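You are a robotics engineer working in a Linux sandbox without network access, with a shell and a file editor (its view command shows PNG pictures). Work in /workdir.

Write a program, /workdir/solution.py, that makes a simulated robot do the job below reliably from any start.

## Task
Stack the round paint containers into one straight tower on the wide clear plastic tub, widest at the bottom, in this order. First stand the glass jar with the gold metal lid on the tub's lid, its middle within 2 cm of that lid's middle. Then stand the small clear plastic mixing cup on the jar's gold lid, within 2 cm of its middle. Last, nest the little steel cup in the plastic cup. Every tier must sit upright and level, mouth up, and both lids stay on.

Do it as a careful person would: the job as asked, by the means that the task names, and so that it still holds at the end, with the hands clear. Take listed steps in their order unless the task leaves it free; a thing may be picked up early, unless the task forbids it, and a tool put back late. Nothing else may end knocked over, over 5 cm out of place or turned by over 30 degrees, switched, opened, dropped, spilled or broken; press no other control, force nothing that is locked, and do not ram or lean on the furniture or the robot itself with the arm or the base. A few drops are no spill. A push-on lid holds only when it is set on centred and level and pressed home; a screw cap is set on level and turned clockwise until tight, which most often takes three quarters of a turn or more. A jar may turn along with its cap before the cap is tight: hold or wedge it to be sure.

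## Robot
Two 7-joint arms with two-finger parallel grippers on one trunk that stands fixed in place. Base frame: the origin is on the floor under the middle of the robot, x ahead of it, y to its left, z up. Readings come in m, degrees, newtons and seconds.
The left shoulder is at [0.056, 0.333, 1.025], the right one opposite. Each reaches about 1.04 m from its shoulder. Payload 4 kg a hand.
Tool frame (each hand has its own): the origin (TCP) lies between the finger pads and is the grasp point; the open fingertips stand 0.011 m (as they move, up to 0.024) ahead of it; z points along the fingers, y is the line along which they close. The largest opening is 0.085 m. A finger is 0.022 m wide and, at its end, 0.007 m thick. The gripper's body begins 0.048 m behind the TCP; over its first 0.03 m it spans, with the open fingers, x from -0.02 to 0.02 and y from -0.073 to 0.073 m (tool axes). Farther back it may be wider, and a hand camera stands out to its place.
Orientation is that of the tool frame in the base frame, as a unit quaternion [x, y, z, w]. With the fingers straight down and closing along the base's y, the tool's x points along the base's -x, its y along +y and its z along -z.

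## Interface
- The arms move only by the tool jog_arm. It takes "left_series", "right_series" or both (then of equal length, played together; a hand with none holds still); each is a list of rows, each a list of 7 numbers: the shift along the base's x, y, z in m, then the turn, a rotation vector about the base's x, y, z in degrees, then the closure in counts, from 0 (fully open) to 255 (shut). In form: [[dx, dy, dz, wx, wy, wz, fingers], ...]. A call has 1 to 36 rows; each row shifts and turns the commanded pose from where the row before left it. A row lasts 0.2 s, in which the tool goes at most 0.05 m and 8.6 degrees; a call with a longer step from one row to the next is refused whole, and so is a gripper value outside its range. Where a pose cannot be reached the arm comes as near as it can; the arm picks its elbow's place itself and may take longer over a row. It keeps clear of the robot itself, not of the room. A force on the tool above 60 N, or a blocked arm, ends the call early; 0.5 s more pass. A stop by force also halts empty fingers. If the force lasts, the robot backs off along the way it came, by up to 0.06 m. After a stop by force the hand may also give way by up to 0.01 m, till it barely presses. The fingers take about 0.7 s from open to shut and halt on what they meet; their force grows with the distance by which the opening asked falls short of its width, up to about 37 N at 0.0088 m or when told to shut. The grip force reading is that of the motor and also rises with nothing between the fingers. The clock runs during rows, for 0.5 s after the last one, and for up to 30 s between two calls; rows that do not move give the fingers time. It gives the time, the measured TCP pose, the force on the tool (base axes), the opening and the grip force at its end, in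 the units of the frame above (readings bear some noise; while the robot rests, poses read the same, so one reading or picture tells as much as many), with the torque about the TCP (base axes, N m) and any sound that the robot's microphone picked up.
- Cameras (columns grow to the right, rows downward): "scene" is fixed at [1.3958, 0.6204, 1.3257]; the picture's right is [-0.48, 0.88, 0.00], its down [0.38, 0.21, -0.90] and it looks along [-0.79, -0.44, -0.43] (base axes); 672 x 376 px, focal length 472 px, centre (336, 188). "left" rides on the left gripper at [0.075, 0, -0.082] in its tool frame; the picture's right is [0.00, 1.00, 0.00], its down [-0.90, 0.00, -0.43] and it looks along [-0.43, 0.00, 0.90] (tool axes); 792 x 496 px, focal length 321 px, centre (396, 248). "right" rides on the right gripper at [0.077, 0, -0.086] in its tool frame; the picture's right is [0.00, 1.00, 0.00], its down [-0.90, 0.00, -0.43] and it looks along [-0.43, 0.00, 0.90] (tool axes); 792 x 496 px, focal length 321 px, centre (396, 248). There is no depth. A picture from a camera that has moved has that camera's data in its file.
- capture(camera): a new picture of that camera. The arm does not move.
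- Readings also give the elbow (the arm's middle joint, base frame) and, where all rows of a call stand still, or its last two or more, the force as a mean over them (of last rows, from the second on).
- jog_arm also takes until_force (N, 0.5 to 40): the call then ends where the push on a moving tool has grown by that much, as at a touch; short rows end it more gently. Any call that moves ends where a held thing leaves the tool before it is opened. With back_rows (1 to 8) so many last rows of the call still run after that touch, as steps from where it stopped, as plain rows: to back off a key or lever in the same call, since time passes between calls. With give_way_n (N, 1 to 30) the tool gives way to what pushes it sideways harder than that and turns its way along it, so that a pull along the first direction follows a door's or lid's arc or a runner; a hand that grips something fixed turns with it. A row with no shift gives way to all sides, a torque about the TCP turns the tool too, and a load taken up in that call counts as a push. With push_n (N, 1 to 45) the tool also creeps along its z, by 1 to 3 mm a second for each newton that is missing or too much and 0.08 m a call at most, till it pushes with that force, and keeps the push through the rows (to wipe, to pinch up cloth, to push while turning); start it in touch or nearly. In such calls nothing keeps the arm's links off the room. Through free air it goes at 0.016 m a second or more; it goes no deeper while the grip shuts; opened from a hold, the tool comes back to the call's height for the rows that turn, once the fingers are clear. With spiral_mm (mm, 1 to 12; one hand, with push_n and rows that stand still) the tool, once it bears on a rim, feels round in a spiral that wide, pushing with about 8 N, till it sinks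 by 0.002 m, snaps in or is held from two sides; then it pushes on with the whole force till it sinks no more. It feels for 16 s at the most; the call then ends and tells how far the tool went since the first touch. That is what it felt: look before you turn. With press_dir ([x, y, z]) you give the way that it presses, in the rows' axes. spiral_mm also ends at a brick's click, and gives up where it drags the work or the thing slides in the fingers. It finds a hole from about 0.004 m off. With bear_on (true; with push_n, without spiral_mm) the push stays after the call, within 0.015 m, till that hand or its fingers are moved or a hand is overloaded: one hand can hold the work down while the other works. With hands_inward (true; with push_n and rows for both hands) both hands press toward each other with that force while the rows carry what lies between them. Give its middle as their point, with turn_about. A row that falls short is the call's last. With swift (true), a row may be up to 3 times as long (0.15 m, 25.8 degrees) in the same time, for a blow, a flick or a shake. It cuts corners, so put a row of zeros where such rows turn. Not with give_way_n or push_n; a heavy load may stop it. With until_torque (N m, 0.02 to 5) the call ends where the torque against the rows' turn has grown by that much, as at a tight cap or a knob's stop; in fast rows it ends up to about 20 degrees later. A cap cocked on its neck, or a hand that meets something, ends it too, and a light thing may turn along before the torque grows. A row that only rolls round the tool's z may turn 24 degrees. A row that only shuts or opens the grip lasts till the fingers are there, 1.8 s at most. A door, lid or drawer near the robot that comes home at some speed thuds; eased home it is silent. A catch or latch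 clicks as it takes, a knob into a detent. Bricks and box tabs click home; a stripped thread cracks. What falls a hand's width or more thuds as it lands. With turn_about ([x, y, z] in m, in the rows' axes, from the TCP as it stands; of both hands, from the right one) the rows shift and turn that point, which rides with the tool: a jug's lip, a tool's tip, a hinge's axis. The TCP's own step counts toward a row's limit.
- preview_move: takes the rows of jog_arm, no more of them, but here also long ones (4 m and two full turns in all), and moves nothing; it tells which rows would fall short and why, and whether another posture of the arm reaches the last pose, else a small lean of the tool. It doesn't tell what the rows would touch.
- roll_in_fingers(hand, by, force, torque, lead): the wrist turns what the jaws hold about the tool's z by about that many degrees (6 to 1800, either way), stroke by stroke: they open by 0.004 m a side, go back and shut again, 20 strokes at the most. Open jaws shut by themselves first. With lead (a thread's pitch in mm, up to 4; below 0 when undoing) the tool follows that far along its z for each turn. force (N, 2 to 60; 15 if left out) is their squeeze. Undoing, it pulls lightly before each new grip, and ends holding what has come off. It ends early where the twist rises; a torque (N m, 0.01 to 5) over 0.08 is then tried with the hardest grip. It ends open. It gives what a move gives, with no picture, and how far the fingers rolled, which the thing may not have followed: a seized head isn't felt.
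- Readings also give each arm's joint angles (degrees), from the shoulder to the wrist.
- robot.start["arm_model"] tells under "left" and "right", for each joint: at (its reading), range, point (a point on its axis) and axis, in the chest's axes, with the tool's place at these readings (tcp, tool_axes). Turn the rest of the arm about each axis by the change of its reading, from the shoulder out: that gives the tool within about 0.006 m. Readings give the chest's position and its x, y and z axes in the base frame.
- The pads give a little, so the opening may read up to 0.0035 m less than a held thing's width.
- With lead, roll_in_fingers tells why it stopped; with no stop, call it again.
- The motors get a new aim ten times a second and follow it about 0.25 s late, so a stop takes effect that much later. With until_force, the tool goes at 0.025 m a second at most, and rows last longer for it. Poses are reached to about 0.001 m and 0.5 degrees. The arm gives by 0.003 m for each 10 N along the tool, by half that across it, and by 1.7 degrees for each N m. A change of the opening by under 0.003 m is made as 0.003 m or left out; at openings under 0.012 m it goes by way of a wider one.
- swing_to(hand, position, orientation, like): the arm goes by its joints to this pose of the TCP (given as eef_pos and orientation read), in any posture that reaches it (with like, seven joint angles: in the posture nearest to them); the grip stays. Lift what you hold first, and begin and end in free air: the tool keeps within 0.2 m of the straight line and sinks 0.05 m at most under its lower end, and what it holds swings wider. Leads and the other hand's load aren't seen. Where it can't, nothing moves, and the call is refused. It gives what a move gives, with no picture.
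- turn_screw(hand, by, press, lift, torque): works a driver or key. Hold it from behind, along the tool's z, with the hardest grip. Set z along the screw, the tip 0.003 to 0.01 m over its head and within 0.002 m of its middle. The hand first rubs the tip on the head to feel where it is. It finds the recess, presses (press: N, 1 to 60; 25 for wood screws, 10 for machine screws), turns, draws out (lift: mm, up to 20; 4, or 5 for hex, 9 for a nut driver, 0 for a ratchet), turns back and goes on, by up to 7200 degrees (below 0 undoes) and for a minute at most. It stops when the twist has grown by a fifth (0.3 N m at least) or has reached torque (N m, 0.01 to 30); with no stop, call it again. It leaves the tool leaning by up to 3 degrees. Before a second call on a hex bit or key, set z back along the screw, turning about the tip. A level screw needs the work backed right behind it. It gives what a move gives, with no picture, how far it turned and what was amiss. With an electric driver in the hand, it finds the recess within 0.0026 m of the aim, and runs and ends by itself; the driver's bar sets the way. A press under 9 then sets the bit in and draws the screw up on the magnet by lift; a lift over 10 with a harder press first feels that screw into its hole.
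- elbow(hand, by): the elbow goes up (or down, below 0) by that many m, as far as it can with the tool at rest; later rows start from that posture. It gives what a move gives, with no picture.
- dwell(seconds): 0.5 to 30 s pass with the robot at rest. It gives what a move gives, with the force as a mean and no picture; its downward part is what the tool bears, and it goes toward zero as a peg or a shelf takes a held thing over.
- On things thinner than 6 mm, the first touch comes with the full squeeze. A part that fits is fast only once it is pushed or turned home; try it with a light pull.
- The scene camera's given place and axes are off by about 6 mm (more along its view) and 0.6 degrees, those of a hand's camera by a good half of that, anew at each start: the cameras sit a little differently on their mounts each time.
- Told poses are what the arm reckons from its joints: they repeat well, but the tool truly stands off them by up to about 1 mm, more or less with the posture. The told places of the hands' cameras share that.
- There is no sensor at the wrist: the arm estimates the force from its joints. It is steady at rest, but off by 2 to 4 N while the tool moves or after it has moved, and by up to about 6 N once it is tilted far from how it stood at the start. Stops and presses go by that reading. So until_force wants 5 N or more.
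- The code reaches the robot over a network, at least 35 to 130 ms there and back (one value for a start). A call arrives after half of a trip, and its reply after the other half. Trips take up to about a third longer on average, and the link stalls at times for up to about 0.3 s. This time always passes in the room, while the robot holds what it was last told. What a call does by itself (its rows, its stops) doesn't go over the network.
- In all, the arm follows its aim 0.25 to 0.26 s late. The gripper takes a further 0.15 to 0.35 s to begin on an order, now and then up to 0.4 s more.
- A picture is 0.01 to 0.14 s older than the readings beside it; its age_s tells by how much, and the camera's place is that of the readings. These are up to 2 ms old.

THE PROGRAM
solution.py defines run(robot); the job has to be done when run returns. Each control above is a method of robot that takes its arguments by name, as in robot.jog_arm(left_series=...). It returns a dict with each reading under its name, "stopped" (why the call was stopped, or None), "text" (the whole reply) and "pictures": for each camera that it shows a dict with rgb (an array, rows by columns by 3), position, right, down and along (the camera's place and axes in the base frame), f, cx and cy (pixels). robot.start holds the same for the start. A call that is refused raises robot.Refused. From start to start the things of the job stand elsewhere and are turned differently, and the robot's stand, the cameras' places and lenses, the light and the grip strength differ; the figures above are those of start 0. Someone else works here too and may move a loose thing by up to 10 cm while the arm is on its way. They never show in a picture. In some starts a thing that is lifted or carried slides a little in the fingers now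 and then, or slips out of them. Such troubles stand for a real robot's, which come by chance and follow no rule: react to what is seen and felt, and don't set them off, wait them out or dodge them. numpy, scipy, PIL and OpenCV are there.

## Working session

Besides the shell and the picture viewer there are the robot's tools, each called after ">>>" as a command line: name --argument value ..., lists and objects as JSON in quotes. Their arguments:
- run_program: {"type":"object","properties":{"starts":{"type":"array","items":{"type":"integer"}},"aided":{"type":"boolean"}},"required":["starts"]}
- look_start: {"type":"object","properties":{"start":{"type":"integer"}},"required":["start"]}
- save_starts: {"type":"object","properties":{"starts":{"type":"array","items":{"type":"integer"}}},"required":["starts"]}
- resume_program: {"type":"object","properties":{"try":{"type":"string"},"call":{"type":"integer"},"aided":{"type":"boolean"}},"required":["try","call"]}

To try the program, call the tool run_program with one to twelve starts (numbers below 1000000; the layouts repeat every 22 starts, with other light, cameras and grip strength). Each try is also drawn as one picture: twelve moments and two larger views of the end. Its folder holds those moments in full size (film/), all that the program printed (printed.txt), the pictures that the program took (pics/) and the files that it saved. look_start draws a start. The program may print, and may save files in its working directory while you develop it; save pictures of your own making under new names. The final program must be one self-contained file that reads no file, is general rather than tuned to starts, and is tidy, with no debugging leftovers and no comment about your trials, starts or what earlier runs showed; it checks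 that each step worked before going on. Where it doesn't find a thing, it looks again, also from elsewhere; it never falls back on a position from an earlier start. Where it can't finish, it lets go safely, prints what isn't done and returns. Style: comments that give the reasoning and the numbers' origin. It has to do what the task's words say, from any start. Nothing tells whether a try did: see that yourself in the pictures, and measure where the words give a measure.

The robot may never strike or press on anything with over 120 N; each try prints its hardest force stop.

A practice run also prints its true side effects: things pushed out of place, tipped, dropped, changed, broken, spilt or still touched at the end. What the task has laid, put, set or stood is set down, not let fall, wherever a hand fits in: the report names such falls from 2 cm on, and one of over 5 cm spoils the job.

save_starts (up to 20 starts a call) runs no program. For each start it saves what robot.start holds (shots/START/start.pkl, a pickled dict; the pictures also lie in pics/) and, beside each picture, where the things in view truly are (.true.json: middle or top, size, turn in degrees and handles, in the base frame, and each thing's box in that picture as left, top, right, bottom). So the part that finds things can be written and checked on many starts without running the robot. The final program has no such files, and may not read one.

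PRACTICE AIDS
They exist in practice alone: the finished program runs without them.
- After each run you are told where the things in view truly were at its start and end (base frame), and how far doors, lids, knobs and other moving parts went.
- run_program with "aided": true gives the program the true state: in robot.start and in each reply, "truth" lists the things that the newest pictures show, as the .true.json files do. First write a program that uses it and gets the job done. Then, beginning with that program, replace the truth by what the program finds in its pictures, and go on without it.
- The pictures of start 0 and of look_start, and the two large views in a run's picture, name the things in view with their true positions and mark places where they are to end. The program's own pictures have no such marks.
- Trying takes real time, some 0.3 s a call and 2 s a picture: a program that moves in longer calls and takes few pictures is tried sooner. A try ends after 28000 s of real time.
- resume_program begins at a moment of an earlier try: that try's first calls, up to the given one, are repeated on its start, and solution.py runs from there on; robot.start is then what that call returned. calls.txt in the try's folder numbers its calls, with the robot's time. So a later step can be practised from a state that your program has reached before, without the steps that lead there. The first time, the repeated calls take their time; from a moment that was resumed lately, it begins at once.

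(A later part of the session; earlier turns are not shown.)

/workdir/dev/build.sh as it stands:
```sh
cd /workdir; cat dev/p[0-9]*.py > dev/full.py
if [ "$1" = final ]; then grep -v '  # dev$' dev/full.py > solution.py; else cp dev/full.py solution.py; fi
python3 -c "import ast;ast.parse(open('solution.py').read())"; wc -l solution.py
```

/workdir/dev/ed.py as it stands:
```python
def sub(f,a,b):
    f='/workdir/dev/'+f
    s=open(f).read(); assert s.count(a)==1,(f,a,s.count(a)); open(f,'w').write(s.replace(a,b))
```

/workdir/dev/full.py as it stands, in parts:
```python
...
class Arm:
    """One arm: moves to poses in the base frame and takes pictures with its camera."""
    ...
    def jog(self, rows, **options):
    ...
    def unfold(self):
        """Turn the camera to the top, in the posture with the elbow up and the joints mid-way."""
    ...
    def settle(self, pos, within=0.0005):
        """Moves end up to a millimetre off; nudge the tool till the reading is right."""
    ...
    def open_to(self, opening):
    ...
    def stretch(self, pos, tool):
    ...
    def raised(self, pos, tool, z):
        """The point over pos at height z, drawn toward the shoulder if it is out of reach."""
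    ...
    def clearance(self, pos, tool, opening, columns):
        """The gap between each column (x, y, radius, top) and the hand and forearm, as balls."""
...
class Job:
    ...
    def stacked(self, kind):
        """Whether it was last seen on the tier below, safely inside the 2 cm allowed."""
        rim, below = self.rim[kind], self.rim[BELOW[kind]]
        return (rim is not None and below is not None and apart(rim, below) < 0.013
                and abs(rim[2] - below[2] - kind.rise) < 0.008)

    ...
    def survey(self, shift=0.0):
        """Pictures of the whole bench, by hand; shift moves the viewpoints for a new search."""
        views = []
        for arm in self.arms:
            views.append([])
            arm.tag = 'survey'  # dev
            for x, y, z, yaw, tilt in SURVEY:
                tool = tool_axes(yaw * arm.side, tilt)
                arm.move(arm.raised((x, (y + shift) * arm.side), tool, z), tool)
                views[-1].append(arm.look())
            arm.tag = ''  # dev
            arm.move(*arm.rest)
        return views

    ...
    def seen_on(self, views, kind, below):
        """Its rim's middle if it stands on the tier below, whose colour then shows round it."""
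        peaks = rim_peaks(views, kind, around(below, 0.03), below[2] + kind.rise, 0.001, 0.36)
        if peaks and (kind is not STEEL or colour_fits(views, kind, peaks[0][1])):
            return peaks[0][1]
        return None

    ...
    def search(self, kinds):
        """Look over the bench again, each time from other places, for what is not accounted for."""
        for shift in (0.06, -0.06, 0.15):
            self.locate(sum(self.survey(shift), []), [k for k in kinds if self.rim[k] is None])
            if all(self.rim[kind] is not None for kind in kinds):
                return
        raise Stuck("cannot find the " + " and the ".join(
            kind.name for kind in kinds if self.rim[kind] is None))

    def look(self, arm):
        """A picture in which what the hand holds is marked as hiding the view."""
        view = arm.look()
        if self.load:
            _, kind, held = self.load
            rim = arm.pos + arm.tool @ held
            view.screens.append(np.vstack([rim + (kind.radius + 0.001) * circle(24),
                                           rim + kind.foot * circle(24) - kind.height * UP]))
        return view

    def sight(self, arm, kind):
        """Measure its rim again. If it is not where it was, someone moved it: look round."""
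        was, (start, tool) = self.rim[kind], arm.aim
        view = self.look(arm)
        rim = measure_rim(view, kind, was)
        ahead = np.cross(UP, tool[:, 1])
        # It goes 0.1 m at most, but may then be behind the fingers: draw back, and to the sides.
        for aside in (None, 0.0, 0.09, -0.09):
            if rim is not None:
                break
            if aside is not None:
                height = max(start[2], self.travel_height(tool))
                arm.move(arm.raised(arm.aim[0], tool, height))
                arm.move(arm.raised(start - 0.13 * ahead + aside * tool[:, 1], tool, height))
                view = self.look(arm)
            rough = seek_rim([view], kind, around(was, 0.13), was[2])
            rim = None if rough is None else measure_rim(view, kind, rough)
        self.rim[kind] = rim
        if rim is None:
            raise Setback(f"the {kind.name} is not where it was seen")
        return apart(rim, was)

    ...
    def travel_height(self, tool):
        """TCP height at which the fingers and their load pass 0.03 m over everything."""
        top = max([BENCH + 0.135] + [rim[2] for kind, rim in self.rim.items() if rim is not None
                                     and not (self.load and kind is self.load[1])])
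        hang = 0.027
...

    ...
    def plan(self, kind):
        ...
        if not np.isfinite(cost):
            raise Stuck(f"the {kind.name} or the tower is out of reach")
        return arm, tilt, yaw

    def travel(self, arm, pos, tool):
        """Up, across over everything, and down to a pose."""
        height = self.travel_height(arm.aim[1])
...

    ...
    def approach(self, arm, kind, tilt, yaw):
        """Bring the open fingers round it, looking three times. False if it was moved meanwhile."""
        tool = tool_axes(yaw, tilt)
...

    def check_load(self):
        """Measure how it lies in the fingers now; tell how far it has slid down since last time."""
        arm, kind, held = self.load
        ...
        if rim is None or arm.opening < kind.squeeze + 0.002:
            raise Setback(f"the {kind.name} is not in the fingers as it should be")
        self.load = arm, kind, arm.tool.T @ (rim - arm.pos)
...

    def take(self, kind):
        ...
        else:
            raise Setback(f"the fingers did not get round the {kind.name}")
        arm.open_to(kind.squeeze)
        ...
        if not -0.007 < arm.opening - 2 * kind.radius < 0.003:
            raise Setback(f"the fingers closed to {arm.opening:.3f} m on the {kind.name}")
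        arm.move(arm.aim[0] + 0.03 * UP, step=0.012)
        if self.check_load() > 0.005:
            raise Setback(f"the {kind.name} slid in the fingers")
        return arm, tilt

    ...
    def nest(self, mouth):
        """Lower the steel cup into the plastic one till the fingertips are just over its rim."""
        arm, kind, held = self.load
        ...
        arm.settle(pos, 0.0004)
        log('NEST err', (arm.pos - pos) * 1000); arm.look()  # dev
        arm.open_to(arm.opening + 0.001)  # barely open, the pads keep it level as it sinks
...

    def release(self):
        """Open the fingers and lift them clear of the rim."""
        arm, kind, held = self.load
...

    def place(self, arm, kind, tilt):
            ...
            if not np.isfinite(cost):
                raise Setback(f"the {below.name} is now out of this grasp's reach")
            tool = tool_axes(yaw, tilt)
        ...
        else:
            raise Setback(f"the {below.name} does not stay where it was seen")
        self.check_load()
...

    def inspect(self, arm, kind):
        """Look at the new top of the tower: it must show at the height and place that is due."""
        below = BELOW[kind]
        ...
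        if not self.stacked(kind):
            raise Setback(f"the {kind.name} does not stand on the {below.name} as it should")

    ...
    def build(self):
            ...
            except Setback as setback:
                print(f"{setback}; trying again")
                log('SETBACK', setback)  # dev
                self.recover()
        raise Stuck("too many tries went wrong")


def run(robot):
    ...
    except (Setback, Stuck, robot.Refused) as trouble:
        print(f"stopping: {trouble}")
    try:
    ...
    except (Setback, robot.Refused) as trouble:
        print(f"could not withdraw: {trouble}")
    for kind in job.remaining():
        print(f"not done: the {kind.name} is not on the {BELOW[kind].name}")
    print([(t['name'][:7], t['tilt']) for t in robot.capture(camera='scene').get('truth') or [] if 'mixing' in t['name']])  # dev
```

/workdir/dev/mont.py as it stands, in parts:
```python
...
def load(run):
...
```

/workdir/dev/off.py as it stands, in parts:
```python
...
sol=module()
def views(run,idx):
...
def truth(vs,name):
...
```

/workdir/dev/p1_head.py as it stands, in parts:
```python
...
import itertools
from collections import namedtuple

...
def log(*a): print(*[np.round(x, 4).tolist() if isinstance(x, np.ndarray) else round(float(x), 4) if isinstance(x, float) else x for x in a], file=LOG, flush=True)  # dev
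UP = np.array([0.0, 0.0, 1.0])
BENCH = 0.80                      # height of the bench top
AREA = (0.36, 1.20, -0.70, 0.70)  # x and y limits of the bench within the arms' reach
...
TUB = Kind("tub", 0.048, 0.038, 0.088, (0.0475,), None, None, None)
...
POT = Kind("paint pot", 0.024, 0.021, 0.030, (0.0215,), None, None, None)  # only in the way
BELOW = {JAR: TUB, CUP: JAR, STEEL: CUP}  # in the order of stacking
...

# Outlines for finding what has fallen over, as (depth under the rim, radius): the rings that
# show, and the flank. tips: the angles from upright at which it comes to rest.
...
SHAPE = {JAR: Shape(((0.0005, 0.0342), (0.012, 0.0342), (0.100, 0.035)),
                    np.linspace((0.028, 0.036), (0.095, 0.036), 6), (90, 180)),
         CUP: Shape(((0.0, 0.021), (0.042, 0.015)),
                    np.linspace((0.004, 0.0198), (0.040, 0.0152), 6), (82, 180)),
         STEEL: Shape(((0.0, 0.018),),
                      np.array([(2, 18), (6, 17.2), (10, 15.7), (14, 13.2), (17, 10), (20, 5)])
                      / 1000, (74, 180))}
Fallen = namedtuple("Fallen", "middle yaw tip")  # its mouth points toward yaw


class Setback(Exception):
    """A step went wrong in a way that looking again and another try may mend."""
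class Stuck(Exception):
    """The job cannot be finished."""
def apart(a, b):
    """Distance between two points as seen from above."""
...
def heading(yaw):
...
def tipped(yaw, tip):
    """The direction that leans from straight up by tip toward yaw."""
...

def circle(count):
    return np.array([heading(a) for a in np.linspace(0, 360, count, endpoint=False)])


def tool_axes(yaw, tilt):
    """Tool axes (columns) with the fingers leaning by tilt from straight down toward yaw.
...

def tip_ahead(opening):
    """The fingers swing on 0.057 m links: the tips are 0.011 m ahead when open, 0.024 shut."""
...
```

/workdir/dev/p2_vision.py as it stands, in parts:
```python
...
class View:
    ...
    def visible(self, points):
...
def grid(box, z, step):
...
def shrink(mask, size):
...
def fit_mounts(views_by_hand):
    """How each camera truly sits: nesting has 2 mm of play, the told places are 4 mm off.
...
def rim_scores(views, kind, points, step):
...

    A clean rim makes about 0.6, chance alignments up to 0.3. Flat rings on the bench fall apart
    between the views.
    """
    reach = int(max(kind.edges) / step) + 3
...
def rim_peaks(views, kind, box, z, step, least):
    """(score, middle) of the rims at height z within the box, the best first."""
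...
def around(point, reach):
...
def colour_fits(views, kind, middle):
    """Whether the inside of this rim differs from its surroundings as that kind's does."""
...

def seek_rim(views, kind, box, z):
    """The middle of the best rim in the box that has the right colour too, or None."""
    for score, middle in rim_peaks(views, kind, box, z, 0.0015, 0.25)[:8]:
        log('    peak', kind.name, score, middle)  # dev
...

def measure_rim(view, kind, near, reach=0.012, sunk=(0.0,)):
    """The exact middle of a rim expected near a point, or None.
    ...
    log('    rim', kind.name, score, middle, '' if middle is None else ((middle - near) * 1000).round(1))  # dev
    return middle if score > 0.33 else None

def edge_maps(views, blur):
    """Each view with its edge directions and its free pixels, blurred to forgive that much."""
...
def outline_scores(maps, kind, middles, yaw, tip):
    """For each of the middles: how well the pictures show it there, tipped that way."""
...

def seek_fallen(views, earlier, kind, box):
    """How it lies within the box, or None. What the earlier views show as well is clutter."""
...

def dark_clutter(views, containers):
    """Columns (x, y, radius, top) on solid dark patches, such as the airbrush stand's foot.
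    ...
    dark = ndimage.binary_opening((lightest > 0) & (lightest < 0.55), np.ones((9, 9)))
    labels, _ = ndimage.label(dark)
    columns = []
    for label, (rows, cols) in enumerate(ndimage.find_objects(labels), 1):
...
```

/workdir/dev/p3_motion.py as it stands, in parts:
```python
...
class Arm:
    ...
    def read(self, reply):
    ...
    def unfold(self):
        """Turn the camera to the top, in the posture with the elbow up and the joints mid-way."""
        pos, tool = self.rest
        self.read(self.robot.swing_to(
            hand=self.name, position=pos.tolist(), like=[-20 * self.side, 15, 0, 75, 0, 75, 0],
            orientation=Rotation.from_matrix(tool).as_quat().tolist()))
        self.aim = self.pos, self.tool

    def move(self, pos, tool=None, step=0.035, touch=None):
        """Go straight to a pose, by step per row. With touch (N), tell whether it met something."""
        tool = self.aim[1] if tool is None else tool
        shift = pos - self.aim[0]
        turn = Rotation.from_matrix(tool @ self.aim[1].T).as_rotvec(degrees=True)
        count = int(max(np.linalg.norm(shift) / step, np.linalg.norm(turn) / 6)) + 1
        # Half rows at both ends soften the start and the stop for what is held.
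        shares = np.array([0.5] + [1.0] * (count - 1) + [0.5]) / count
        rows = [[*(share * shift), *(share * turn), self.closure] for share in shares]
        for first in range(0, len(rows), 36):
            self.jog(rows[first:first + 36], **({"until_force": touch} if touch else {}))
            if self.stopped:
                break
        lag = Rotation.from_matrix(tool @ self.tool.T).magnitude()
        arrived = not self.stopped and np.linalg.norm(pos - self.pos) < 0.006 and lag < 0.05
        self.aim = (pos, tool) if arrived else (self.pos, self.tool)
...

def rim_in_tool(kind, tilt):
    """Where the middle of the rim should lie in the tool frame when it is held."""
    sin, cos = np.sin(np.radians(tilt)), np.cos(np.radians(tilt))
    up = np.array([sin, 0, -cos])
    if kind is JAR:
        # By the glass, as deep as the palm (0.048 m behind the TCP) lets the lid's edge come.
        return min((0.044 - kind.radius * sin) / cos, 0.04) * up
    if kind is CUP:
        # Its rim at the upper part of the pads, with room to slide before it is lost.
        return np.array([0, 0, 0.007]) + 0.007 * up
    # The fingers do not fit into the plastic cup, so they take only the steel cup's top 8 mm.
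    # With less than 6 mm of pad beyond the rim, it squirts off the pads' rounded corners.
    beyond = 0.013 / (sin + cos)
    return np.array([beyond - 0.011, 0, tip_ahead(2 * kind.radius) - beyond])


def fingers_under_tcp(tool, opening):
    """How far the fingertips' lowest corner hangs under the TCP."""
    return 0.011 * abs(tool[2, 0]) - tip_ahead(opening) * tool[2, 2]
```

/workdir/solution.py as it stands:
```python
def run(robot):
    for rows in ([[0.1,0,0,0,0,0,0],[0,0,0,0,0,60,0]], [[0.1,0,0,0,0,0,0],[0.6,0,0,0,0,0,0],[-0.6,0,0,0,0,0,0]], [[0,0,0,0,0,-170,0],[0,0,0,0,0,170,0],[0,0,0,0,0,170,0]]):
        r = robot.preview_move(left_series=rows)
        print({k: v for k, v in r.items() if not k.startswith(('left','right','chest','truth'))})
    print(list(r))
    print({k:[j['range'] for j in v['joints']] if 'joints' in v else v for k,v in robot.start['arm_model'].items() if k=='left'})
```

```bash
cd /workdir/dev; mkdir -p /workdir/dev_bak && cp p[0-9]*.py /workdir/dev_bak/; python3 - <<'E'
from ed import sub
# ---------------- head
sub('p1_head.py','from collections import namedtuple','from collections import Counter, namedtuple')
sub('p1_head.py','''np.linspace((0.028, 0.036), (0.095, 0.036), 6), (90, 180)),''','''np.linspace((0.028, 0.036), (0.095, 0.036), 6), (90,)),''')
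sub('p1_head.py','''np.linspace((0.004, 0.0198), (0.040, 0.0152), 6), (82, 180)),''','''np.linspace((0.004, 0.0198), (0.040, 0.0152), 6), (82,)),''')
sub('p1_head.py','''Fallen = namedtuple("Fallen", "middle yaw tip")  # its mouth points toward yaw
''','''
# How a container lies: its rim's middle, with the mouth tipped from straight up toward yaw.
Lie = namedtuple("Lie", "rim yaw tip", defaults=(0, 0))
# A grasp: the TCP, the tool's axes, and the fingers' lean from the container's axis.
Hold = namedtuple("Hold", "cost pos tool tilt")
# What a hand holds: its rim and its mouth's direction in the tool frame, and where it came from.
Load = namedtuple("Load", "arm kind rim mouth source source_tool")
''')
sub('p1_head.py','''def circle(count):''','''def rim_height(kind, tip):
    """Height of the rim's middle on the bench. Fallen over, it rests on the rim's edge."""
    return BENCH + (kind.radius * np.sin(np.radians(tip)) if tip else kind.height)


def circle(count):''')

# ---------------- vision
s=open('p2_vision.py').read()
a=s.index('def seek_fallen'); 
s=s[:a]+'''def fit_outline(maps, kind, lie):
    """(score, lie) of the best fit within 0.4 radii and 10 degrees of the given lie."""
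    half = kind.height / 2
    middle, yaw = lie.rim - half * tipped(lie.yaw, lie.tip), lie.yaw
    for share in (1, 1 / 3):
        near = middle + share * kind.radius / 15 * np.mgrid[-5:6, -5:6, 0:1].reshape(3, -1).T
        yaws = yaw + share * 4 * np.arange(-2, 3)
        scores = np.array([outline_scores(maps, kind, near, turn, lie.tip) for turn in yaws])
        i, j = np.unravel_index(scores.argmax(), scores.shape)
        middle, yaw = near[j], yaws[i]
    return scores.max(), Lie(middle + half * tipped(yaw, lie.tip), yaw, lie.tip)


def lid_end_is_gold(views, lie):
    """The lying jar's outline fits nearly as well end for end, but only one end is yellow."""
    arc = JAR.edges[0] * np.array([tipped(lie.yaw + 90, lean) for lean in range(-50, 51, 10)])
    ends = np.array([lie.rim + arc - depth * heading(lie.yaw) for depth in (0.006, 0.097)])
    colours = np.log([view.colours(ends) + 5 for view in views if view.visible(ends).all()])
    return len(colours) > 0 and np.median(np.diff(colours[..., 2] - colours[..., 1], axis=1)) > 0


def seek_fallen(views, earlier, kind):
    """How it lies on the bench, or None. What the earlier views show as well is clutter."""
    coarse, fine, old = edge_maps(views, 2.0), edge_maps(views, 0.8), edge_maps(earlier, 0.8)
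    best = 0.16, None  # a fallen thing gains 0.2 or more, shadows and chance up to 0.13
    for tip in SHAPE[kind].tips:
        z = rim_height(kind, tip) - kind.height / 2 * np.cos(np.radians(tip))
        points = grid(AREA, z, kind.radius / 6)
        yaws = np.arange(0, 360, 15 if tip < 180 else 360)
        parts = np.array_split(points.reshape(-1, 3), points.size // 30000 + 1)  # remap's limit
        rough = np.concatenate([outline_scores(coarse, kind, part, yaw, tip)
                                for yaw in yaws for part in parts]).reshape(-1, *points.shape[:2])
        tops = np.argwhere(rough == ndimage.maximum_filter(rough, (5, 7, 7), mode="wrap"))
        for k, i, j in sorted(tops, key=lambda top: -rough[tuple(top)])[:60]:
            rim = points[i, j] + kind.height / 2 * tipped(yaws[k], tip)
            score, lie = fit_outline(fine, kind, Lie(rim, yaws[k], tip))
            middle = lie.rim - kind.height / 2 * tipped(lie.yaw, tip)
            gain = score - max(outline_scores(old, kind, middle[None], lie.yaw, tip)[0], 0)
            if gain > 0.1: log('    fallen', kind.name, score, gain, middle, lie.yaw, tip, kind is not JAR or lid_end_is_gold(views, lie))  # dev
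            if gain > best[0] and (kind is not JAR or lid_end_is_gold(views, lie)):
                best = gain, lie
    return best[1]


def bare_spots(views):
    """Points 0.08 m apart that have 0.06 m of bare bench all round them."""
    step = 0.004
    points = grid(AREA, BENCH, step)
    busy, seen = np.zeros((2,) + points.shape[:2])
    for view in views:
        colour = cv2.GaussianBlur(np.log(view.colours(points) + 25), (0, 0), 1.0)
        trust = shrink(view.visible(points), 7) * view.trust(points)
        busy += trust * np.linalg.norm(np.gradient(colour, axis=(0, 1)), axis=(0, 3))
        seen += trust
    # The bench is the largest plain region (its grain makes 0.01); its edge cuts off the floor.
    labels, _ = ndimage.label(ndimage.binary_opening(busy < 0.03 * seen, np.ones((5, 5))))
    bench = labels == np.bincount(labels[labels > 0]).argmax()
    bench = ndimage.binary_closing(bench, np.ones((7, 7)))  # specks of paint do not matter
    roomy = ndimage.distance_transform_edt(bench) * step > 0.06
    spots = []
    for point in points[roomy]:
        if all(apart(point, spot) > 0.08 for spot in spots):
            spots.append(point)
    return spots


'''+s[s.index('def dark_clutter'):]
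open('p2_vision.py','w').write(s)
sub('p2_vision.py','''    labels, _ = ndimage.label(dark)
''','''    dark &= points[..., 0] > min(rim[0] for rim in containers)  # nearer lie the floor and the base
    labels, _ = ndimage.label(dark)
''')
sub('p2_vision.py','''def seek_rim(views, kind, box, z):''','''def seek_rim(views, kind, box, z, least=0.25):''')
sub('p2_vision.py','''0.0015, 0.25)[:8]''','''0.0015, least)[:8]''')

# ---------------- motion
sub('p3_motion.py','''        pos, tool = self.rest
        self.read(self.robot.swing_to(
            hand=self.name, position=pos.tolist(), like=[-20 * self.side, 15, 0, 75, 0, 75, 0],
            orientation=Rotation.from_matrix(tool).as_quat().tolist()))
        self.aim = self.pos, self.tool
''','''        pos, tool = self.rest
        swing = dict(hand=self.name, position=pos.tolist(),
                     orientation=Rotation.from_matrix(tool).as_quat().tolist(),
                     like=[-20 * self.side, 15, 0, 75, 0, 75, 0])
        try:
            self.read(self.robot.swing_to(**swing))
        except self.robot.Refused:  # no way from here: go straight there first, to turn in place
            self.move(pos)
            self.read(self.robot.swing_to(**swing))
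        self.aim = self.pos, self.tool

    def wound_up(self):
        """Whether the upper arm or the forearm has rolled far, which soon ends at a stop."""
        return max(abs(self.joints[2]), abs(self.joints[4])) > 80

    def can_follow(self, poses):
        """Whether straight moves reach these poses one after the other."""
        rows = [[*(b - a), *Rotation.from_matrix(to @ start.T).as_rotvec(degrees=True), self.closure]
                for (a, start), (b, to) in zip([self.aim] + poses, poses)]
        return "fall short" not in self.robot.preview_move(**{self.name + "_series": rows})["text"]
''')
s=open('p3_motion.py').read()
s=s[:s.index('def rim_in_tool')]+'''def rim_in_tool(kind, tilt):
    """Where the rim's middle should lie in the tool frame, with the fingers at tilt to its axis.

    Beyond 90 degrees they come from the side of its foot, which only a fallen thing allows.
    """
    sin, cos = np.sin(np.radians(tilt)), np.cos(np.radians(tilt))
    mouth = np.array([sin, 0, -cos])
    if kind is JAR:
        # By the glass, as deep as the palm (0.048 m behind the TCP) lets the near edge come.
        deep = min((0.044 - kind.radius * abs(sin)) / abs(cos), 0.04)
        return (deep if cos > 0 else kind.height - deep) * mouth
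    if kind is CUP:
        # Its rim at the upper part of the pads, with room to slide before it is lost.
        return np.array([0, 0, 0.007]) + 0.007 * mouth
    # The fingers do not fit into the plastic cup, so they take only the steel cup's top 13 mm.
    # With less than 6 mm of pad beyond the rim, it squirts off the pads' rounded corners.
    beyond = 0.013 / (abs(sin) + abs(cos))
    return np.array([np.sign(sin) * (beyond - 0.011), 0, tip_ahead(2 * kind.radius) - beyond])


def fingers_under_tcp(tool, opening):
    """How far the fingertips' lowest corner hangs under the TCP."""
    return np.abs(tool[2]) @ (0.011, opening / 2 + 0.007, tip_ahead(opening))


'''
open('p3_motion.py','w').write(s)
E
cat > t_fallen.py <<'E'
from off import *
import time
JAR,CUP,STEEL=sol.JAR,sol.CUP,sol.STEEL
NAME={JAR:'waste paint jar',CUP:'plastic mixing cup',STEEL:'small steel mixing cup'}
for run in sys.argv[2:]:
    n=len(load('/workdir/runs/'+run)); vs=views(run,range(n-8,n)); old=views(run,range(8))
    for kind in eval(sys.argv[1]):
        T=truth(vs,NAME[kind])
        if not T or T['centre'][2]<0.7: continue
        t0=time.time(); sol.FOUND.clear()
        r=sol.seek_fallen(vs,old,kind)
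        print(run,kind.name,T['tilt'],f'{time.time()-t0:.0f}s',' | '.join(f"{s:.2f} g{g:.2f} {np.round((m-T['centre'])[:2]*1000).astype(int)} {y:.0f} {t} {ok}" for _,_,s,g,m,y,t,ok in sorted(sol.FOUND,key=lambda f:-f[3])[:4]),len(sol.bare_spots(vs)),flush=True)
E
(python3 t_fallen.py "[JAR]" 018_start44 018_start46 018_start47 017_start26 > /tmp/a.txt 2>&1 &) ; timeout 560 python3 t_fallen.py "[JAR]" 018_start49 018_start53 018_start57; sleep 45; cat /tmp/a.txt
```

```text
018_start49 jar 90 28s 0.26 g0.26 [0 2] 97 90 True | 0.13 g0.13 [17 -8] 188 90 False | 0.13 g0.13 [32 -8] 277 90 True | 0.13 g0.13 [ 2 -7] 277 90 True 28
018_start53 jar 90 26s 0.23 g0.19 [-1  1] 168 90 True | 0.17 g0.15 [ 8 -2] 346 90 True | 0.13 g0.12 [  1 -31] 350 90 False 30
018_start57 jar 90 27s 0.30 g0.26 [2 0] 350 90 True | 0.23 g0.19 [-8  2] 169 90 True | 0.13 g0.13 [ -9 -10] 83 90 False 24
018_start44 jar 90 28s 0.29 g0.29 [-2  0] 161 90 True | 0.22 g0.22 [ 7 -2] 342 90 False 13
018_start46 jar 90 26s 0.29 g0.25 [-1  1] 124 90 True | 0.16 g0.13 [-2  4] 307 90 False | 0.14 g0.11 [-18 -27] 200 90 True 27
018_start47 jar 90 26s 0.26 g0.26 [-3 -1] 232 90 True | 0.20 g0.19 [3 5] 50 90 False | 0.11 g0.11 [  17 -115] 277 90 False | 0.14 g0.10 [-371  307] 4 90 True 27
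017_start26 jar 90 24s 0.29 g0.29 [-1  3] 105 90 True | 0.21 g0.20 [ 3 -7] 288 90 False | 0.13 g0.13 [ 215 -148] 267 90 True | 0.12 g0.12 [282 688] 248 90 False 23
```

```bash
cd /workdir/dev; cat > /tmp/g.py <<'E'
import sys; sys.path.insert(0,'/workdir/dev')
from off import *
JAR=sol.JAR
D={'018_start49':((0,2,97),(2,-7,277)),'018_start53':((-1,1,168),(8,-2,346)),'018_start57':((2,0,350),(-8,2,169)),'018_start44':((-2,0,161),(7,-2,342)),'018_start46':((-1,1,124),(-2,4,307)),'018_start47':((-3,-1,232),(3,5,50)),'017_start26':((-1,3,105),(3,-7,288))}
for run,hs in D.items():
    n=len(load('/workdir/runs/'+run)); vs=views(run,range(n-8,n)); c=np.array(truth(vs,'waste paint jar')['centre'])
    for dx,dy,yaw in hs:
        rim=c+(dx/1e3,dy/1e3,0)+0.0515*sol.heading(yaw)
        arc = JAR.edges[0] * np.array([sol.tipped(yaw + 90, lean) for lean in range(-50, 51, 10)])
        ends = np.array([rim + arc - depth * sol.heading(yaw) for depth in (0.006, 0.097)])
        col = np.log([v.colours(ends) + 5 for v in vs if v.visible(ends).all()])
        d=np.diff(col[...,2]-col[...,1],axis=1)
        print(run,yaw,np.median(d).round(2),np.median(d,axis=(1,2)).round(2))
E
python3 /tmp/g.py
```

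```text
018_start49 97 0.41 [0.33 0.42]
018_start49 277 0.18 [0.18]
018_start53 168 0.48 [0.38 0.48 0.6 ]
018_start53 346 0.13 [ 0.12 -0.26  0.14]
018_start57 350 0.45 [0.28 0.42 0.48]
018_start57 169 0.02 [ 0.07  0.06 -0.27]
018_start44 161 0.49 [0.45 0.46 0.61 0.72]
018_start44 342 0.05 [ 0.01  0.23  0.18 -0.17]
018_start46 124 0.56 [0.6  0.51]
018_start46 307 -0.56 [-0.51 -0.59]
018_start47 232 0.46 [0.34 0.59 0.54]
018_start47 50 -0.02 [-0.1   0.08 -0.2 ]
017_start26 105 0.48 [0.49 0.48]
017_start26 288 -0.05 [ 0.18 -0.5 ]
```

```bash
cd /workdir/dev; python3 - <<'E'
from ed import sub
sub('p2_vision.py','''    """The lying jar's outline fits nearly as well end for end, but only one end is yellow."""''','''    """The lying jar's outline fits end for end too, but its lid is the yellower end, by 0.45."""''')
sub('p2_vision.py','''    colours = np.log([view.colours(ends) + 5 for view in views if view.visible(ends).all()])
    return len(colours) > 0 and np.median(np.diff(colours[..., 2] - colours[..., 1], axis=1)) > 0
''','''    colours = [np.log(view.colours(ends) + 5) for view in views if view.visible(ends).all()]
    bluer = [(foot - lid) @ (0, -1, 1) for lid, foot in colours]
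    return bool(bluer) and np.median(bluer) > 0.25
''')
E
cat > p4_job.py <<'E'
# ---------------------------------------------------------------------------------- the job

# Survey poses of the left hand (x, y, z, yaw, tilt), mirrored for the right one. They cover
# AREA from 0.4 m up, and their different headings are what reveals the cameras' mounts.
SURVEY = ((0.60, 0.32, 1.10, 35, 30), (0.75, 0.20, 1.10, 0, 40),
          (0.65, 0.14, 1.10, -35, 45), (0.51, 0.16, 1.13, 0, 12))


class Job:
    def __init__(self, robot):
        self.arms = [Arm(robot, "left"), Arm(robot, "right")]
        self.rim = dict.fromkeys((TUB, JAR, CUP, STEEL, POT))  # last seen middles of the rims
        self.clutter = []
        self.first_views = []
        self.tried = Counter()  # grasps used so far: another try should take another one
        self.load = None

    # ------------------------------------------------------------------ what stands where

    def stacked(self, kind):
        """Whether it was last seen on the tier below, safely inside the 2 cm allowed."""
        rim, below = self.rim[kind], self.rim[BELOW[kind]]
        return (rim is not None and below is not None and apart(rim, below) < 0.013
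                and abs(rim[2] - below[2] - kind.rise) < 0.008)

    def remaining(self):
        return list(itertools.dropwhile(self.stacked, BELOW))

    def lost(self, kinds):
        return [kind for kind in kinds if self.rim[kind] is None]

    def survey(self, shift=0.0):
        """Pictures of the whole bench, by hand; shift moves the viewpoints for a new search."""
        views = []
        for arm in self.arms:
            views.append([])
            arm.tag = 'survey'  # dev
            for x, y, z, yaw, tilt in SURVEY:
                tool = tool_axes(yaw * arm.side, tilt)
                arm.move(arm.raised((x, (y + shift) * arm.side), tool, z), tool)
                views[-1].append(arm.look())
            arm.tag = ''  # dev
            arm.move(*arm.rest)
        return views

    def locate(self, views, kinds, least):
        """Find these kinds upright in survey pictures: on the tier below, else on the bench."""
        for kind in kinds:
            below = self.rim.get(BELOW.get(kind))
            rim = None
            if below is not None:
                rim = self.seen_on(views, kind, below)
            if rim is None:
                rim = seek_rim(views, kind, AREA, BENCH + kind.height, least)
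            self.rim[kind] = rim
            log('LOCATE', kind.name, rim)  # dev

    def seen_on(self, views, kind, below):
        """Its rim's middle if it stands on the tier below, whose colour then shows round it."""
        peaks = rim_peaks(views, kind, around(below, 0.03), below[2] + kind.rise, 0.001, CLEAR_RIM)
        if peaks and (kind is not STEEL or colour_fits(views, kind, peaks[0][1])):
            return peaks[0][1]
        return None

    def prepare(self):
        # The hand that is farther out has the free way, and it then makes room for the other.
        for arm in sorted(self.arms, key=lambda arm: -arm.pos[1] * arm.side):
            arm.unfold()
        views = self.survey()
        for arm, mount in zip(self.arms, fit_mounts(views)):
            arm.mount = mount
            log('MOUNT', mount)  # dev
        self.first_views = sum(views, [])
        self.locate(self.first_views, self.rim, FAINT_RIM)
        found = [rim for rim in self.rim.values() if rim is not None]
        self.clutter = dark_clutter(self.first_views, found) if found else []
        log('CLUTTER', len(self.clutter), np.array(self.clutter)[::8, :2].round(2) if self.clutter else '')  # dev

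    def search(self, kinds):
        """Look over the bench again, each time from other places, for what is not accounted for."""
        for arm in self.arms:
            self.withdraw(arm)
        for shift in (0.0, 0.06, -0.06, 0.15):
            views = sum(self.survey(shift), [])
            # A fallen container can pass for a faint upright rim, so that is tried last.
            self.locate(views, self.lost(kinds), CLEAR_RIM)
            for kind in self.lost(kinds):
                lie = seek_fallen(views, self.first_views, kind) if kind in SHAPE else None
                if lie:
                    print(f"the {kind.name} has fallen over")
                    self.pick_up_fallen(kind, lie, bare_spots(views))
                    return
            self.locate(views, self.lost(kinds), FAINT_RIM)
            if not self.lost(kinds):
                return
        raise Stuck("cannot find the " + " and the ".join(k.name for k in self.lost(kinds)))

    def look(self, arm):
        """A picture in which what the hand holds is marked as hiding the view."""
        view = arm.look()
        if self.load:
            kind, rim = self.load.kind, self.load_rim()
            view.screens.append(np.vstack([rim + (kind.radius + 0.001) * circle(24),
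                                           rim + kind.foot * circle(24) - kind.height * UP]))
        return view

    def sight(self, arm, kind):
        """Measure its rim again. If it is not where it was, someone moved it: look round."""
        was, (start, tool) = self.rim[kind], arm.aim
        view = self.look(arm)
        rim = measure_rim(view, kind, was)
        # It goes 0.1 m at most, but may then be behind the fingers: draw back, and to the sides.
        for aside in (None, 0.0, 0.09, -0.09):
            if rim is not None:
                break
            if aside is not None:
                height = max(start[2], self.travel_height(tool))
                arm.move(arm.raised(arm.aim[0], tool, height))
                arm.move(arm.raised(start - 0.13 * ahead(tool) + aside * tool[:, 1], tool, height))
                view = self.look(arm)
            rough = seek_rim([view], kind, around(was, 0.13), was[2], FAINT_RIM)
            rim = None if rough is None else measure_rim(view, kind, rough)
        self.rim[kind] = rim
        if rim is None:
            raise Setback(f"the {kind.name} is not where it was seen")
        return apart(rim, was)

    # ------------------------------------------------------------------ choosing the grasp

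    def best_hold(self, arm, kind, lie, tilt):
        """The roomiest and easiest Hold on it at this tilt; its cost is infinite with none."""
        rim, yaw, tip = lie
        known = [(*other[:2], k.radius, other[2]) for k, other in self.rim.items()
                 if other is not None and k is not kind
                 and not (apart(other, rim) < k.radius and other[2] < rim[2] + 0.01)]
        columns = np.array([(*rim[:2], 1.0, BENCH)] + known + self.clutter)
        certainty = np.r_[0, np.ones(len(known)), np.full(len(self.clutter), 0.2)]
        straight = np.degrees(np.arctan2(*(rim - arm.shoulder)[1::-1]))
        tipping = Rotation.from_rotvec(tip * heading(yaw + 90), degrees=True).as_matrix()
        holds = [Hold(np.inf, None, None, tilt)]
        for spin in range(-180, 180, 10):
            tool = tipping @ tool_axes((yaw if tip else straight) + spin, tilt)
            # A fallen thing dictates the wrist's turn, so it is allowed more of it.
            turn = np.degrees(np.arccos(np.clip(ahead(tool) @ heading(straight), -1, 1)))
            pos = rim - tool @ rim_in_tool(kind, tilt)
            low = max(fingers_under_tcp(tool, width) for width in (kind.gape, 2 * kind.radius))
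            lift = max(BENCH + 0.004 + low - pos[2], 0)  # to keep the fingertips off the bench
            pos, hover = pos + lift * UP, pos + 0.06 * UP
            spans = [arm.stretch(p, tool) for p in (pos, hover)]
            if (turn > (130 if tip else 71) or lift > (0.02 if tip == 180 else 0.003)
                    or min(spans) < 0.29 or max(spans) > 0.727):
                continue
            way_in = (hover + arm.raised(pos, tool, max(hover[2], BENCH + 0.3))) / 2
            gaps = np.minimum(*(arm.clearance(p, tool, kind.gape, columns) for p in (pos, way_in)))
            crowding = certainty * (np.maximum(0.04 - gaps, 0) / 0.014) ** 3
            strain = (turn / (70 if tip else 40)) ** 2 + (max(max(spans) - 0.66, 0) / 0.04) ** 2
            if gaps[0] > 0.002:
                holds.append(Hold(strain + crowding.max() + 20 * tool[2, 1] ** 2, pos, tool, tilt))
        return min(holds, key=lambda hold: hold.cost)

    def plan(self, kind):
        """The arm and Hold for taking it. The tilt must suit the tower too; the yaw may change."""
        lies = Lie(self.rim[kind]), Lie(self.rim[BELOW[kind]] + kind.rise * UP)
        options = []
        for arm, tilt in itertools.product(self.arms, range(20, 66, 5)):
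            taking, placing = (self.best_hold(arm, kind, lie, tilt) for lie in lies)
            # Near a tilt of 30 degrees the camera looks straight down.
            options.append((taking.cost + placing.cost + ((tilt - 30) / 15) ** 2
                            + self.tried[kind, arm, tilt], arm, taking))
        cost, arm, hold = min(options, key=lambda option: option[0])
        if not np.isfinite(cost):
            raise Stuck(f"the {kind.name} or the tower is out of reach")
        log('PLAN', kind.name, cost, arm.name, hold.tilt, np.degrees(np.arctan2(*ahead(hold.tool)[1::-1])))  # dev
        self.tried[kind, arm, hold.tilt] += 1
        return arm, hold

    def plan_fallen(self, kind, lie, spots):
        """The arm, the Hold on it as it lies, and the Lie and Hold with which to put it down.

        Fingers that come from the side of its mouth can stand it up. Where the arms cannot reach
        round that far, it is first laid down again in a way that lets them.
        """
        goals = [(0, Lie(spot + kind.height * UP)) for spot in spots]
        tip = SHAPE[kind].tips[0]
        for spot, yaw in itertools.product(spots, (-90, -45, 0, 45, 90)):
            goal = Lie(spot + (rim_height(kind, tip) - BENCH) * UP
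                       + kind.height / 2 * heading(yaw), yaw, tip)
            goals.append((15 + min(self.best_hold(arm, kind, goal, 50).cost for arm in self.arms),
                          goal))
        options = []
        for arm, tilt in itertools.product(self.arms, range(-150, 151, 10)):
            taking = self.best_hold(arm, kind, lie, tilt)
            if not np.isfinite(taking.cost):
                continue
            for later, goal in goals:
                if np.isfinite(later) and goal.rim[1] * arm.side > -0.2:
                    laying = self.best_hold(arm, kind, goal, tilt)
                    options.append((taking.cost + laying.cost + later + 3 * apart(lie.rim, goal.rim)
                                    + self.tried[kind, arm, tilt], arm, taking, goal, laying))
        for cost, arm, taking, goal, laying in sorted(options, key=lambda option: option[0])[:300]:
            if not np.isfinite(cost):
                break
            high = [(arm.raised(hold.pos, hold.tool, self.travel_height(hold.tool) + kind.height),
                     hold.tool) for hold in (taking, laying)]
            if arm.can_follow([high[0], taking[1:3], *high, laying[1:3], high[1], arm.rest]):
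                self.tried[kind, arm, taking.tilt] += 1
                log('PLANF', kind.name, cost, arm.name, taking.tilt, taking.cost, taking.tool[:, 2], *lie, '->', *goal, laying.cost, laying.tool[:, 2], len(options))  # dev
                return arm, taking, goal, laying
            log('  no path', cost, arm.name, taking.tilt, *goal)  # dev
        raise Stuck(f"the fallen {kind.name} is out of reach")

    # ------------------------------------------------------------------ getting about

    def load_rim(self):
        return self.load.arm.pos + self.load.arm.tool @ self.load.rim

    def travel_height(self, tool):
        """TCP height at which the fingers and their load pass 0.03 m over everything."""
        top = max([BENCH + 0.135] + [rim[2] for kind, rim in self.rim.items() if rim is not None
                                     and not (self.load and kind is self.load.kind)])
        hang = self.load.kind.height - (tool @ self.load.rim)[2] if self.load else 0
        return top + 0.03 + max(hang, 0.027)

    def travel(self, arm, pos, tool):
        """Up, across over everything, and down to a pose."""
        height = max(self.travel_height(arm.aim[1]), self.travel_height(tool))
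        if arm.aim[0][2] < height - 0.005:
            arm.move(arm.raised(*arm.aim, height), step=0.025)
        if pos[2] < height - 0.005:
            arm.move(arm.raised(pos, tool, height), tool)
        arm.move(pos, tool)

    def withdraw(self, arm):
        """Take the hand to its resting place, and unwind the arm if need be."""
        try:
            if apart(arm.pos, arm.rest[0]) > 0.01:
                self.travel(arm, *arm.rest)
        except Setback:
            # A joint at its stop bars the straight way. A swing may sink 0.05 m, so rise first.
            arm.move(arm.raised(*arm.aim, self.travel_height(arm.aim[1]) + 0.05))
            arm.unfold()
        if arm.wound_up():
            arm.unfold()

    # ------------------------------------------------------------------ taking and placing

    def approach(self, arm, kind, hold):
        """Bring the open fingers round it, looking three times. False if it was moved meanwhile."""
        tool, offset = hold.tool, hold.pos - self.rim[kind]
        clear = fingers_under_tcp(tool, kind.gape) - offset[2]  # the tips are then at rim height
        arm.open_to(kind.gape)
        self.travel(arm, self.rim[kind] + offset + (clear + 0.04) * UP, tool)
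        for height in (0.04, 0.012):
            before = arm.aim[0]
            if self.sight(arm, kind) > 0.008 or np.linalg.norm(arm.aim[0] - before) > 0.001:
                return False
            if height > 0.02:
                arm.move(self.rim[kind] + offset + (clear + 0.012) * UP, step=0.015)
        pos = self.rim[kind] + offset
        arm.move(pos + (clear + 0.006) * UP)
        if arm.move(pos, step=0.005, touch=7):
            arm.move(arm.pos + 0.04 * UP)
            return False
        arm.settle(pos, 0.0007 if kind is STEEL else 0.0015)
        rim = measure_rim(arm.look(), kind, self.rim[kind], reach=0.006, least=FAINT_RIM)
        if rim is None or apart(rim, self.rim[kind]) > 0.003:
            arm.move(pos + (clear + 0.04) * UP, step=0.015)
            return False
        return True

    def grip(self, arm, kind, lie):
        """Close the fingers on it, which centres it between the pads, and lift it a little."""
        arm.open_to(kind.squeeze)
        self.load = Load(arm, kind, (lie.rim - arm.pos) @ arm.tool * (1, 0, 1),
                         tipped(lie.yaw, lie.tip) @ arm.tool, lie.rim, arm.aim[1])
        if not -0.007 < arm.opening - 2 * kind.radius < 0.003:
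            raise Setback(f"the fingers closed to {arm.opening:.3f} m on the {kind.name}")
        arm.move(arm.aim[0] + 0.03 * UP, step=0.012)

    def check_load(self):
        """Measure how it lies in the fingers now; tell how far it has slid down since last time."""
        arm, kind, expected = self.load.arm, self.load.kind, self.load_rim()
        rim = measure_rim(arm.look(), kind, expected, sunk=np.arange(-0.004, 0.041, 0.002))
        if rim is None or arm.opening < kind.squeeze + 0.002:
            raise Setback(f"the {kind.name} is not in the fingers as it should be")
        self.load = self.load._replace(rim=(rim - arm.pos) @ arm.tool)
        return expected[2] - rim[2]

    def take(self, kind):
        for _ in range(4):
            arm, hold = self.plan(kind)
            for other in self.arms:
                if other is not arm or other.wound_up():
                    self.withdraw(other)
            if self.approach(arm, kind, hold):
                break
        else:
            raise Setback(f"the fingers did not get round the {kind.name}")
        self.grip(arm, kind, Lie(self.rim[kind]))
        if self.check_load() > 0.005:
            raise Setback(f"the {kind.name} slid in the fingers")
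        return arm, hold.tilt

    def set_down(self, rim):
        """Lower the load till it rests with its rim there, and let go."""
        arm = self.load.arm
        pos = rim - arm.tool @ self.load.rim
        arm.settle(np.array([*pos[:2], arm.aim[0][2]]), 0.0015)
        # By touch all the way, as it may have slid. At 1 mm a row, the 0.25 s by which the stop
        # is late adds only 4 N.
        arm.move(pos - 0.006 * UP, step=0.001, touch=5)
        self.release()

    def nest(self, mouth):
        """Lower the steel cup into the plastic one till the fingertips are just over its rim."""
        arm = self.load.arm
        pos = mouth - arm.tool @ self.load.rim
        # 1.5 mm allow for the arm's error in height: touching fingers would drag the light cup.
        pos[2] = mouth[2] + fingers_under_tcp(arm.aim[1], arm.opening) + 0.0015
        arm.move(pos + 0.018 * UP, step=0.012)
        arm.settle(pos + 0.018 * UP, 0.001)
        arm.move(pos + 0.002 * UP, step=0.004)
        arm.settle(pos + 0.002 * UP, 0.0008)
        arm.move(pos, step=0.001)
        arm.settle(pos, 0.0004)
        log('NEST err', (arm.pos - pos) * 1000); arm.look()  # dev
        arm.open_to(arm.opening + 0.001)  # barely open, the pads keep it level as it sinks
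        self.release()

    def release(self):
        """Open the fingers and lift them clear of the rim."""
        arm, kind, rim = self.load.arm, self.load.kind, self.load_rim()
        self.rim[kind] = rim if (arm.tool @ self.load.mouth)[2] > 0.9 else None
        arm.open_to(kind.gape)
        self.load = None
        clear = rim[2] + fingers_under_tcp(arm.tool, kind.gape) + 0.03
        arm.move(arm.aim[0] + max(clear - arm.pos[2], 0.02) * UP, step=0.012)

    def place(self, arm, kind, tilt):
        below = BELOW[kind]
        for _ in range(4):
            tool = self.best_hold(arm, kind, Lie(self.rim[below] + kind.rise * UP), tilt).tool
            if tool is None:
                raise Setback(f"the {below.name} is now out of this grasp's reach")
            # Stop short of the tower, so that the camera sees its top past the load.
            over = self.rim[below] + (kind.height + 0.015) * UP - tool @ self.load.rim
            stop = over - {JAR: 0.11, CUP: 0.07, STEEL: 0.05}[kind] * ahead(tool)
            self.travel(arm, stop, tool)
            if self.sight(arm, below) < 0.02 and np.linalg.norm(arm.aim[0] - stop) < 0.001:
                break
        else:
            raise Setback(f"the {below.name} does not stay where it was seen")
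        self.check_load()
        over = self.rim[below] + (kind.height + 0.015) * UP - arm.tool @ self.load.rim
        if over[2] > arm.aim[0][2] + 0.004:  # it has slid down: first make up for that
            arm.move(np.array([*arm.aim[0][:2], over[2]]))
        arm.move(over, step=0.02)
        if kind is STEEL:
            self.nest(self.rim[below])
        else:
            self.set_down(self.rim[below] + kind.rise * UP)

    def inspect(self, arm, kind):
        """Look at the new top of the tower: it must show at the height and place that is due."""
        below = BELOW[kind]
        view = arm.look()
        due = np.array([*self.rim[kind][:2], self.rim[below][2] + kind.rise])
        self.rim[kind] = measure_rim(view, kind, due, reach=0.02)
        if kind is STEEL:
            self.rim[CUP] = measure_rim(view, CUP, self.rim[CUP], reach=0.02)
        log('RESULT', kind.name, self.rim[kind], self.rim[below])  # dev
        if not self.stacked(kind):
            raise Setback(f"the {kind.name} does not stand on the {below.name} as it should")

    # ------------------------------------------------------------------ when things go wrong

    def pick_up_fallen(self, kind, lie, spots):
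        """Take what has fallen over and stand it on a bare spot, or lay it there more handily."""
        arm, taking, goal, laying = self.plan_fallen(kind, lie, spots)
        arm.open_to(kind.gape)
        self.travel(arm, taking.pos + (kind.radius + 0.05) * UP, taking.tool)
        score, seen = fit_outline(edge_maps([arm.look()], 1.5), kind, lie)
        log('SEEN', score, *seen, ((seen.rim - lie.rim) * 1000).round(1))  # dev
        if score < 0.08:  # one view makes about half the score of a survey
            raise Setback(f"the fallen {kind.name} is not where it was seen")
        turn = Rotation.from_euler("z", seen.yaw - lie.yaw, degrees=True).as_matrix()
        pos = seen.rim + turn @ (taking.pos - lie.rim)
        arm.move(pos + (kind.radius + 0.03) * UP, turn @ taking.tool)
        if arm.move(pos, step=0.005, touch=7):
            raise Setback(f"the fingers did not get round the fallen {kind.name}")
        arm.look()  # dev
        self.grip(arm, kind, seen)
        self.travel(arm, goal.rim + 0.025 * UP - laying.tool @ self.load.rim, laying.tool)
        arm.look()  # dev
        self.set_down(goal.rim)

    def recover(self):
        """After a setback: put back whatever is still held, and get the hands out of the way."""
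        load = self.load
        if load and load.arm.opening > load.kind.squeeze + 0.002:
            if apart(load.source, self.load_rim()) > 0.02:
                self.travel(load.arm, load.source + 0.045 * UP - load.source_tool @ load.rim,
                            load.source_tool)
            self.set_down(load.source)
        elif load:
            self.rim[load.kind] = self.load = None
        for arm in self.arms:
            self.withdraw(arm)
            arm.open_to(0.085)

    def advance(self):
        """Do the next step: find what is needed for it, or else put the next tier on."""
        kind = self.remaining()[0]
        needed = [k for k in self.rim if k in (TUB, BELOW[kind], kind)]
        if self.lost(needed):
            self.search(needed)
        else:
            arm, tilt = self.take(kind)
            self.place(arm, kind, tilt)
            self.inspect(arm, kind)

    def build(self):
        self.prepare()
        failed = False
        for _ in range(20):  # three steps at best; a fall costs up to four more
            if not self.remaining():
                return
            try:
                if failed:
                    self.recover()
                failed = False
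                self.advance()
            except Setback as setback:
                print(f"{setback}; trying again")
                log('SETBACK', setback)  # dev
                failed = True
        if self.remaining():
            raise Stuck("too many tries went wrong")


def run(robot):
    job = Job(robot)
    try:
        job.build()
    except (Setback, Stuck, robot.Refused) as trouble:
        print(f"stopping: {trouble}")
    try:
        job.recover()
    except (Setback, robot.Refused) as trouble:
        print(f"could not withdraw: {trouble}")
    for kind in job.remaining():
        print(f"not done: the {kind.name} is not on the {BELOW[kind].name}")
    print([(t['name'][:7], t['tilt']) for t in robot.capture(camera='scene').get('truth') or [] if 'mixing' in t['name']])  # dev
E
python3 - <<'E'
from ed import sub
sub('p1_head.py','''# Outlines for finding''','''# Scores of a rim (see rim_scores): upright containers make 0.4 to 0.6, chance up to 0.3.
CLEAR_RIM, FAINT_RIM = 0.35, 0.25

# Outlines for finding''')
sub('p1_head.py','''def tip_ahead(opening):''','''def ahead(tool):
    """The level direction at right angles to the fingers' closing line, on the camera's side."""
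    return np.cross(UP, tool[:, 1]) / (np.hypot(*tool[:2, 1]) + 1e-9)


def tip_ahead(opening):''')
sub('p2_vision.py','least=0.25):','least):')
sub('p2_vision.py','sunk=(0.0,)):','sunk=(0.0,), least=0.33):')
sub('p2_vision.py','score > 0.33 else','score > least else')
sub('p2_vision.py','''    A clean rim makes about 0.6, chance alignments up to 0.3. Flat rings on the bench fall apart
    between the views.
''','''    A ring that lies flat on the bench falls apart between the views.
''')
E
cat > x_topple.py <<'E'

KINDS = (JAR,)
real_prepare = Job.prepare
def prepare(job):
    real_prepare(job)
    rng = np.random.default_rng(int(job.rim[JAR][0] * 1e6) % 100000 + SEED)
    for kind in KINDS:
        try:
            arm, tilt = job.take(kind)
        except Setback as e:
            print(e); job.recover(); continue
        held = job.load.rim; rim = job.rim[kind].copy(); tool = arm.aim[1]
        if kind is JAR:
            for _ in range(200):
                yaw = np.degrees(np.arctan2(*(rim - arm.shoulder)[1::-1])) + rng.uniform(-100, 100)
                t2 = tool_axes(yaw, tilt + (48 if rng.random() < .5 and tilt <= 30 else -48))
                axis = t2 @ tool.T @ UP
                r2 = np.array([*rim[:2], BENCH + 0.004 + 0.103 * axis[2] + 0.036 * np.hypot(*axis[:2])])
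                p = r2 - t2 @ held
                if 0.33 < arm.stretch(p, t2) < 0.70 and arm.stretch(p + 0.1 * UP, t2) < 0.72: break
            arm.move(arm.aim[0] + 0.07 * UP); arm.move(p + 0.1 * UP, t2); arm.move(p, step=0.015)
            arm.open_to(0.085); job.load = None
            arm.move(p - 0.05 * t2[:, 2] + 0.02 * UP, step=0.015)
        else:
            arm.move(arm.raised(arm.aim[0], tool, arm.aim[0][2] + rng.uniform(0.02, 0.08)))
            v = rng.normal(size=3) * (0.003, 0.003, 0.006); w = rng.normal(size=3) * 5
            w *= min(1, 8 / np.linalg.norm(w))
            arm.jog([[*v, *w, arm.closure]] * 2 + [[*v, *w, 60]] * 4); arm.closure = 60; arm.aim = arm.pos, arm.tool; job.load = None
        job.withdraw(arm); arm.open_to(0.085); job.rim[kind] = None
    job.tried.clear(); log('TOPPLED')
    print([(t['name'][:7], t['tilt']) for t in job.arms[0].robot.capture(camera='scene').get('truth') or [] if 'mixing' in t['name'] or 'paint jar' in t['name']])
Job.prepare = prepare
SEED = 0
E
cd ..; sh dev/build.sh; cat dev/x_topple.py >> solution.py
```

```text
1113 solution.py
```

>>> run_program --starts '[44,46]' --aided true

```text
start 44: the program ran to its end; ended at 305 s after 159 calls; force stops 0; side effects: none; picture: runs/021_start44/film.png
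truly, at the start (base frame, m): waste paint jar middle [0.616, 0.068, 0.85], turned -111.0 degrees; rinsing tub's lid middle [0.764, 0.06, 0.887], turned -65.0 degrees; plastic mixing cup middle [0.606, 0.447, 0.821], turned 132.0 degrees; waste jar's lid middle [0.616, 0.068, 0.897], turned -111.0 degrees; small steel mixing cup middle [1.001, 0.207, 0.81], turned 122.0 degrees
truly, at the end (base frame, m): waste paint jar middle [0.763, 0.061, 0.938], turned 93.0 degrees; rinsing tub's lid middle [0.764, 0.06, 0.887], turned -65.0 degrees; plastic mixing cup middle [0.761, 0.062, 1.012], turned 94.0 degrees; waste jar's lid middle [0.763, 0.061, 0.985], turned 93.0 degrees; small steel mixing cup middle [0.762, 0.061, 1.02], turned 94.0 degrees
[('waste p', 90), ('plastic', 0), ('small s', 0)]
the jar has fallen over
[('plastic', 0), ('small s', 2)]

start 46: the program ran to its end; ended at 303 s after 168 calls; force stops 0; side effects: none; picture: runs/021_start46/film.png
truly, at the start (base frame, m): waste paint jar middle [0.81, -0.359, 0.85], turned 100.0 degrees; rinsing tub's lid middle [0.701, -0.002, 0.887], turned -18.0 degrees; plastic mixing cup middle [0.578, -0.097, 0.821], turned 61.0 degrees; waste jar's lid middle [0.81, -0.359, 0.897], turned 100.0 degrees; small steel mixing cup middle [0.627, 0.111, 0.81], turned -9.0 degrees; rinsing tub middle [0.701, -0.002, 0.843], turned -18.0 degrees; white test panel middle [0.86, 0.16, 0.802], turned -84.0 degrees; china pot of red paint middle [0.84, -0.14, 0.815], turned -90.0 degrees
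truly, at the end (base frame, m): waste paint jar middle [0.702, -0.002, 0.938], turned 53.0 degrees; rinsing tub's lid middle [0.701, -0.002, 0.887], turned -18.0 degrees; plastic mixing cup middle [0.702, -0.003, 1.012], turned 60.0 degrees; waste jar's lid middle [0.702, -0.002, 0.985], turned 53.0 degrees; small steel mixing cup middle [0.701, -0.002, 1.02], turned -11.0 degrees
[('waste p', 90), ('plastic', 0), ('small s', 0)]
the jar has fallen over
[('plastic', 0), ('small s', 6)]
```

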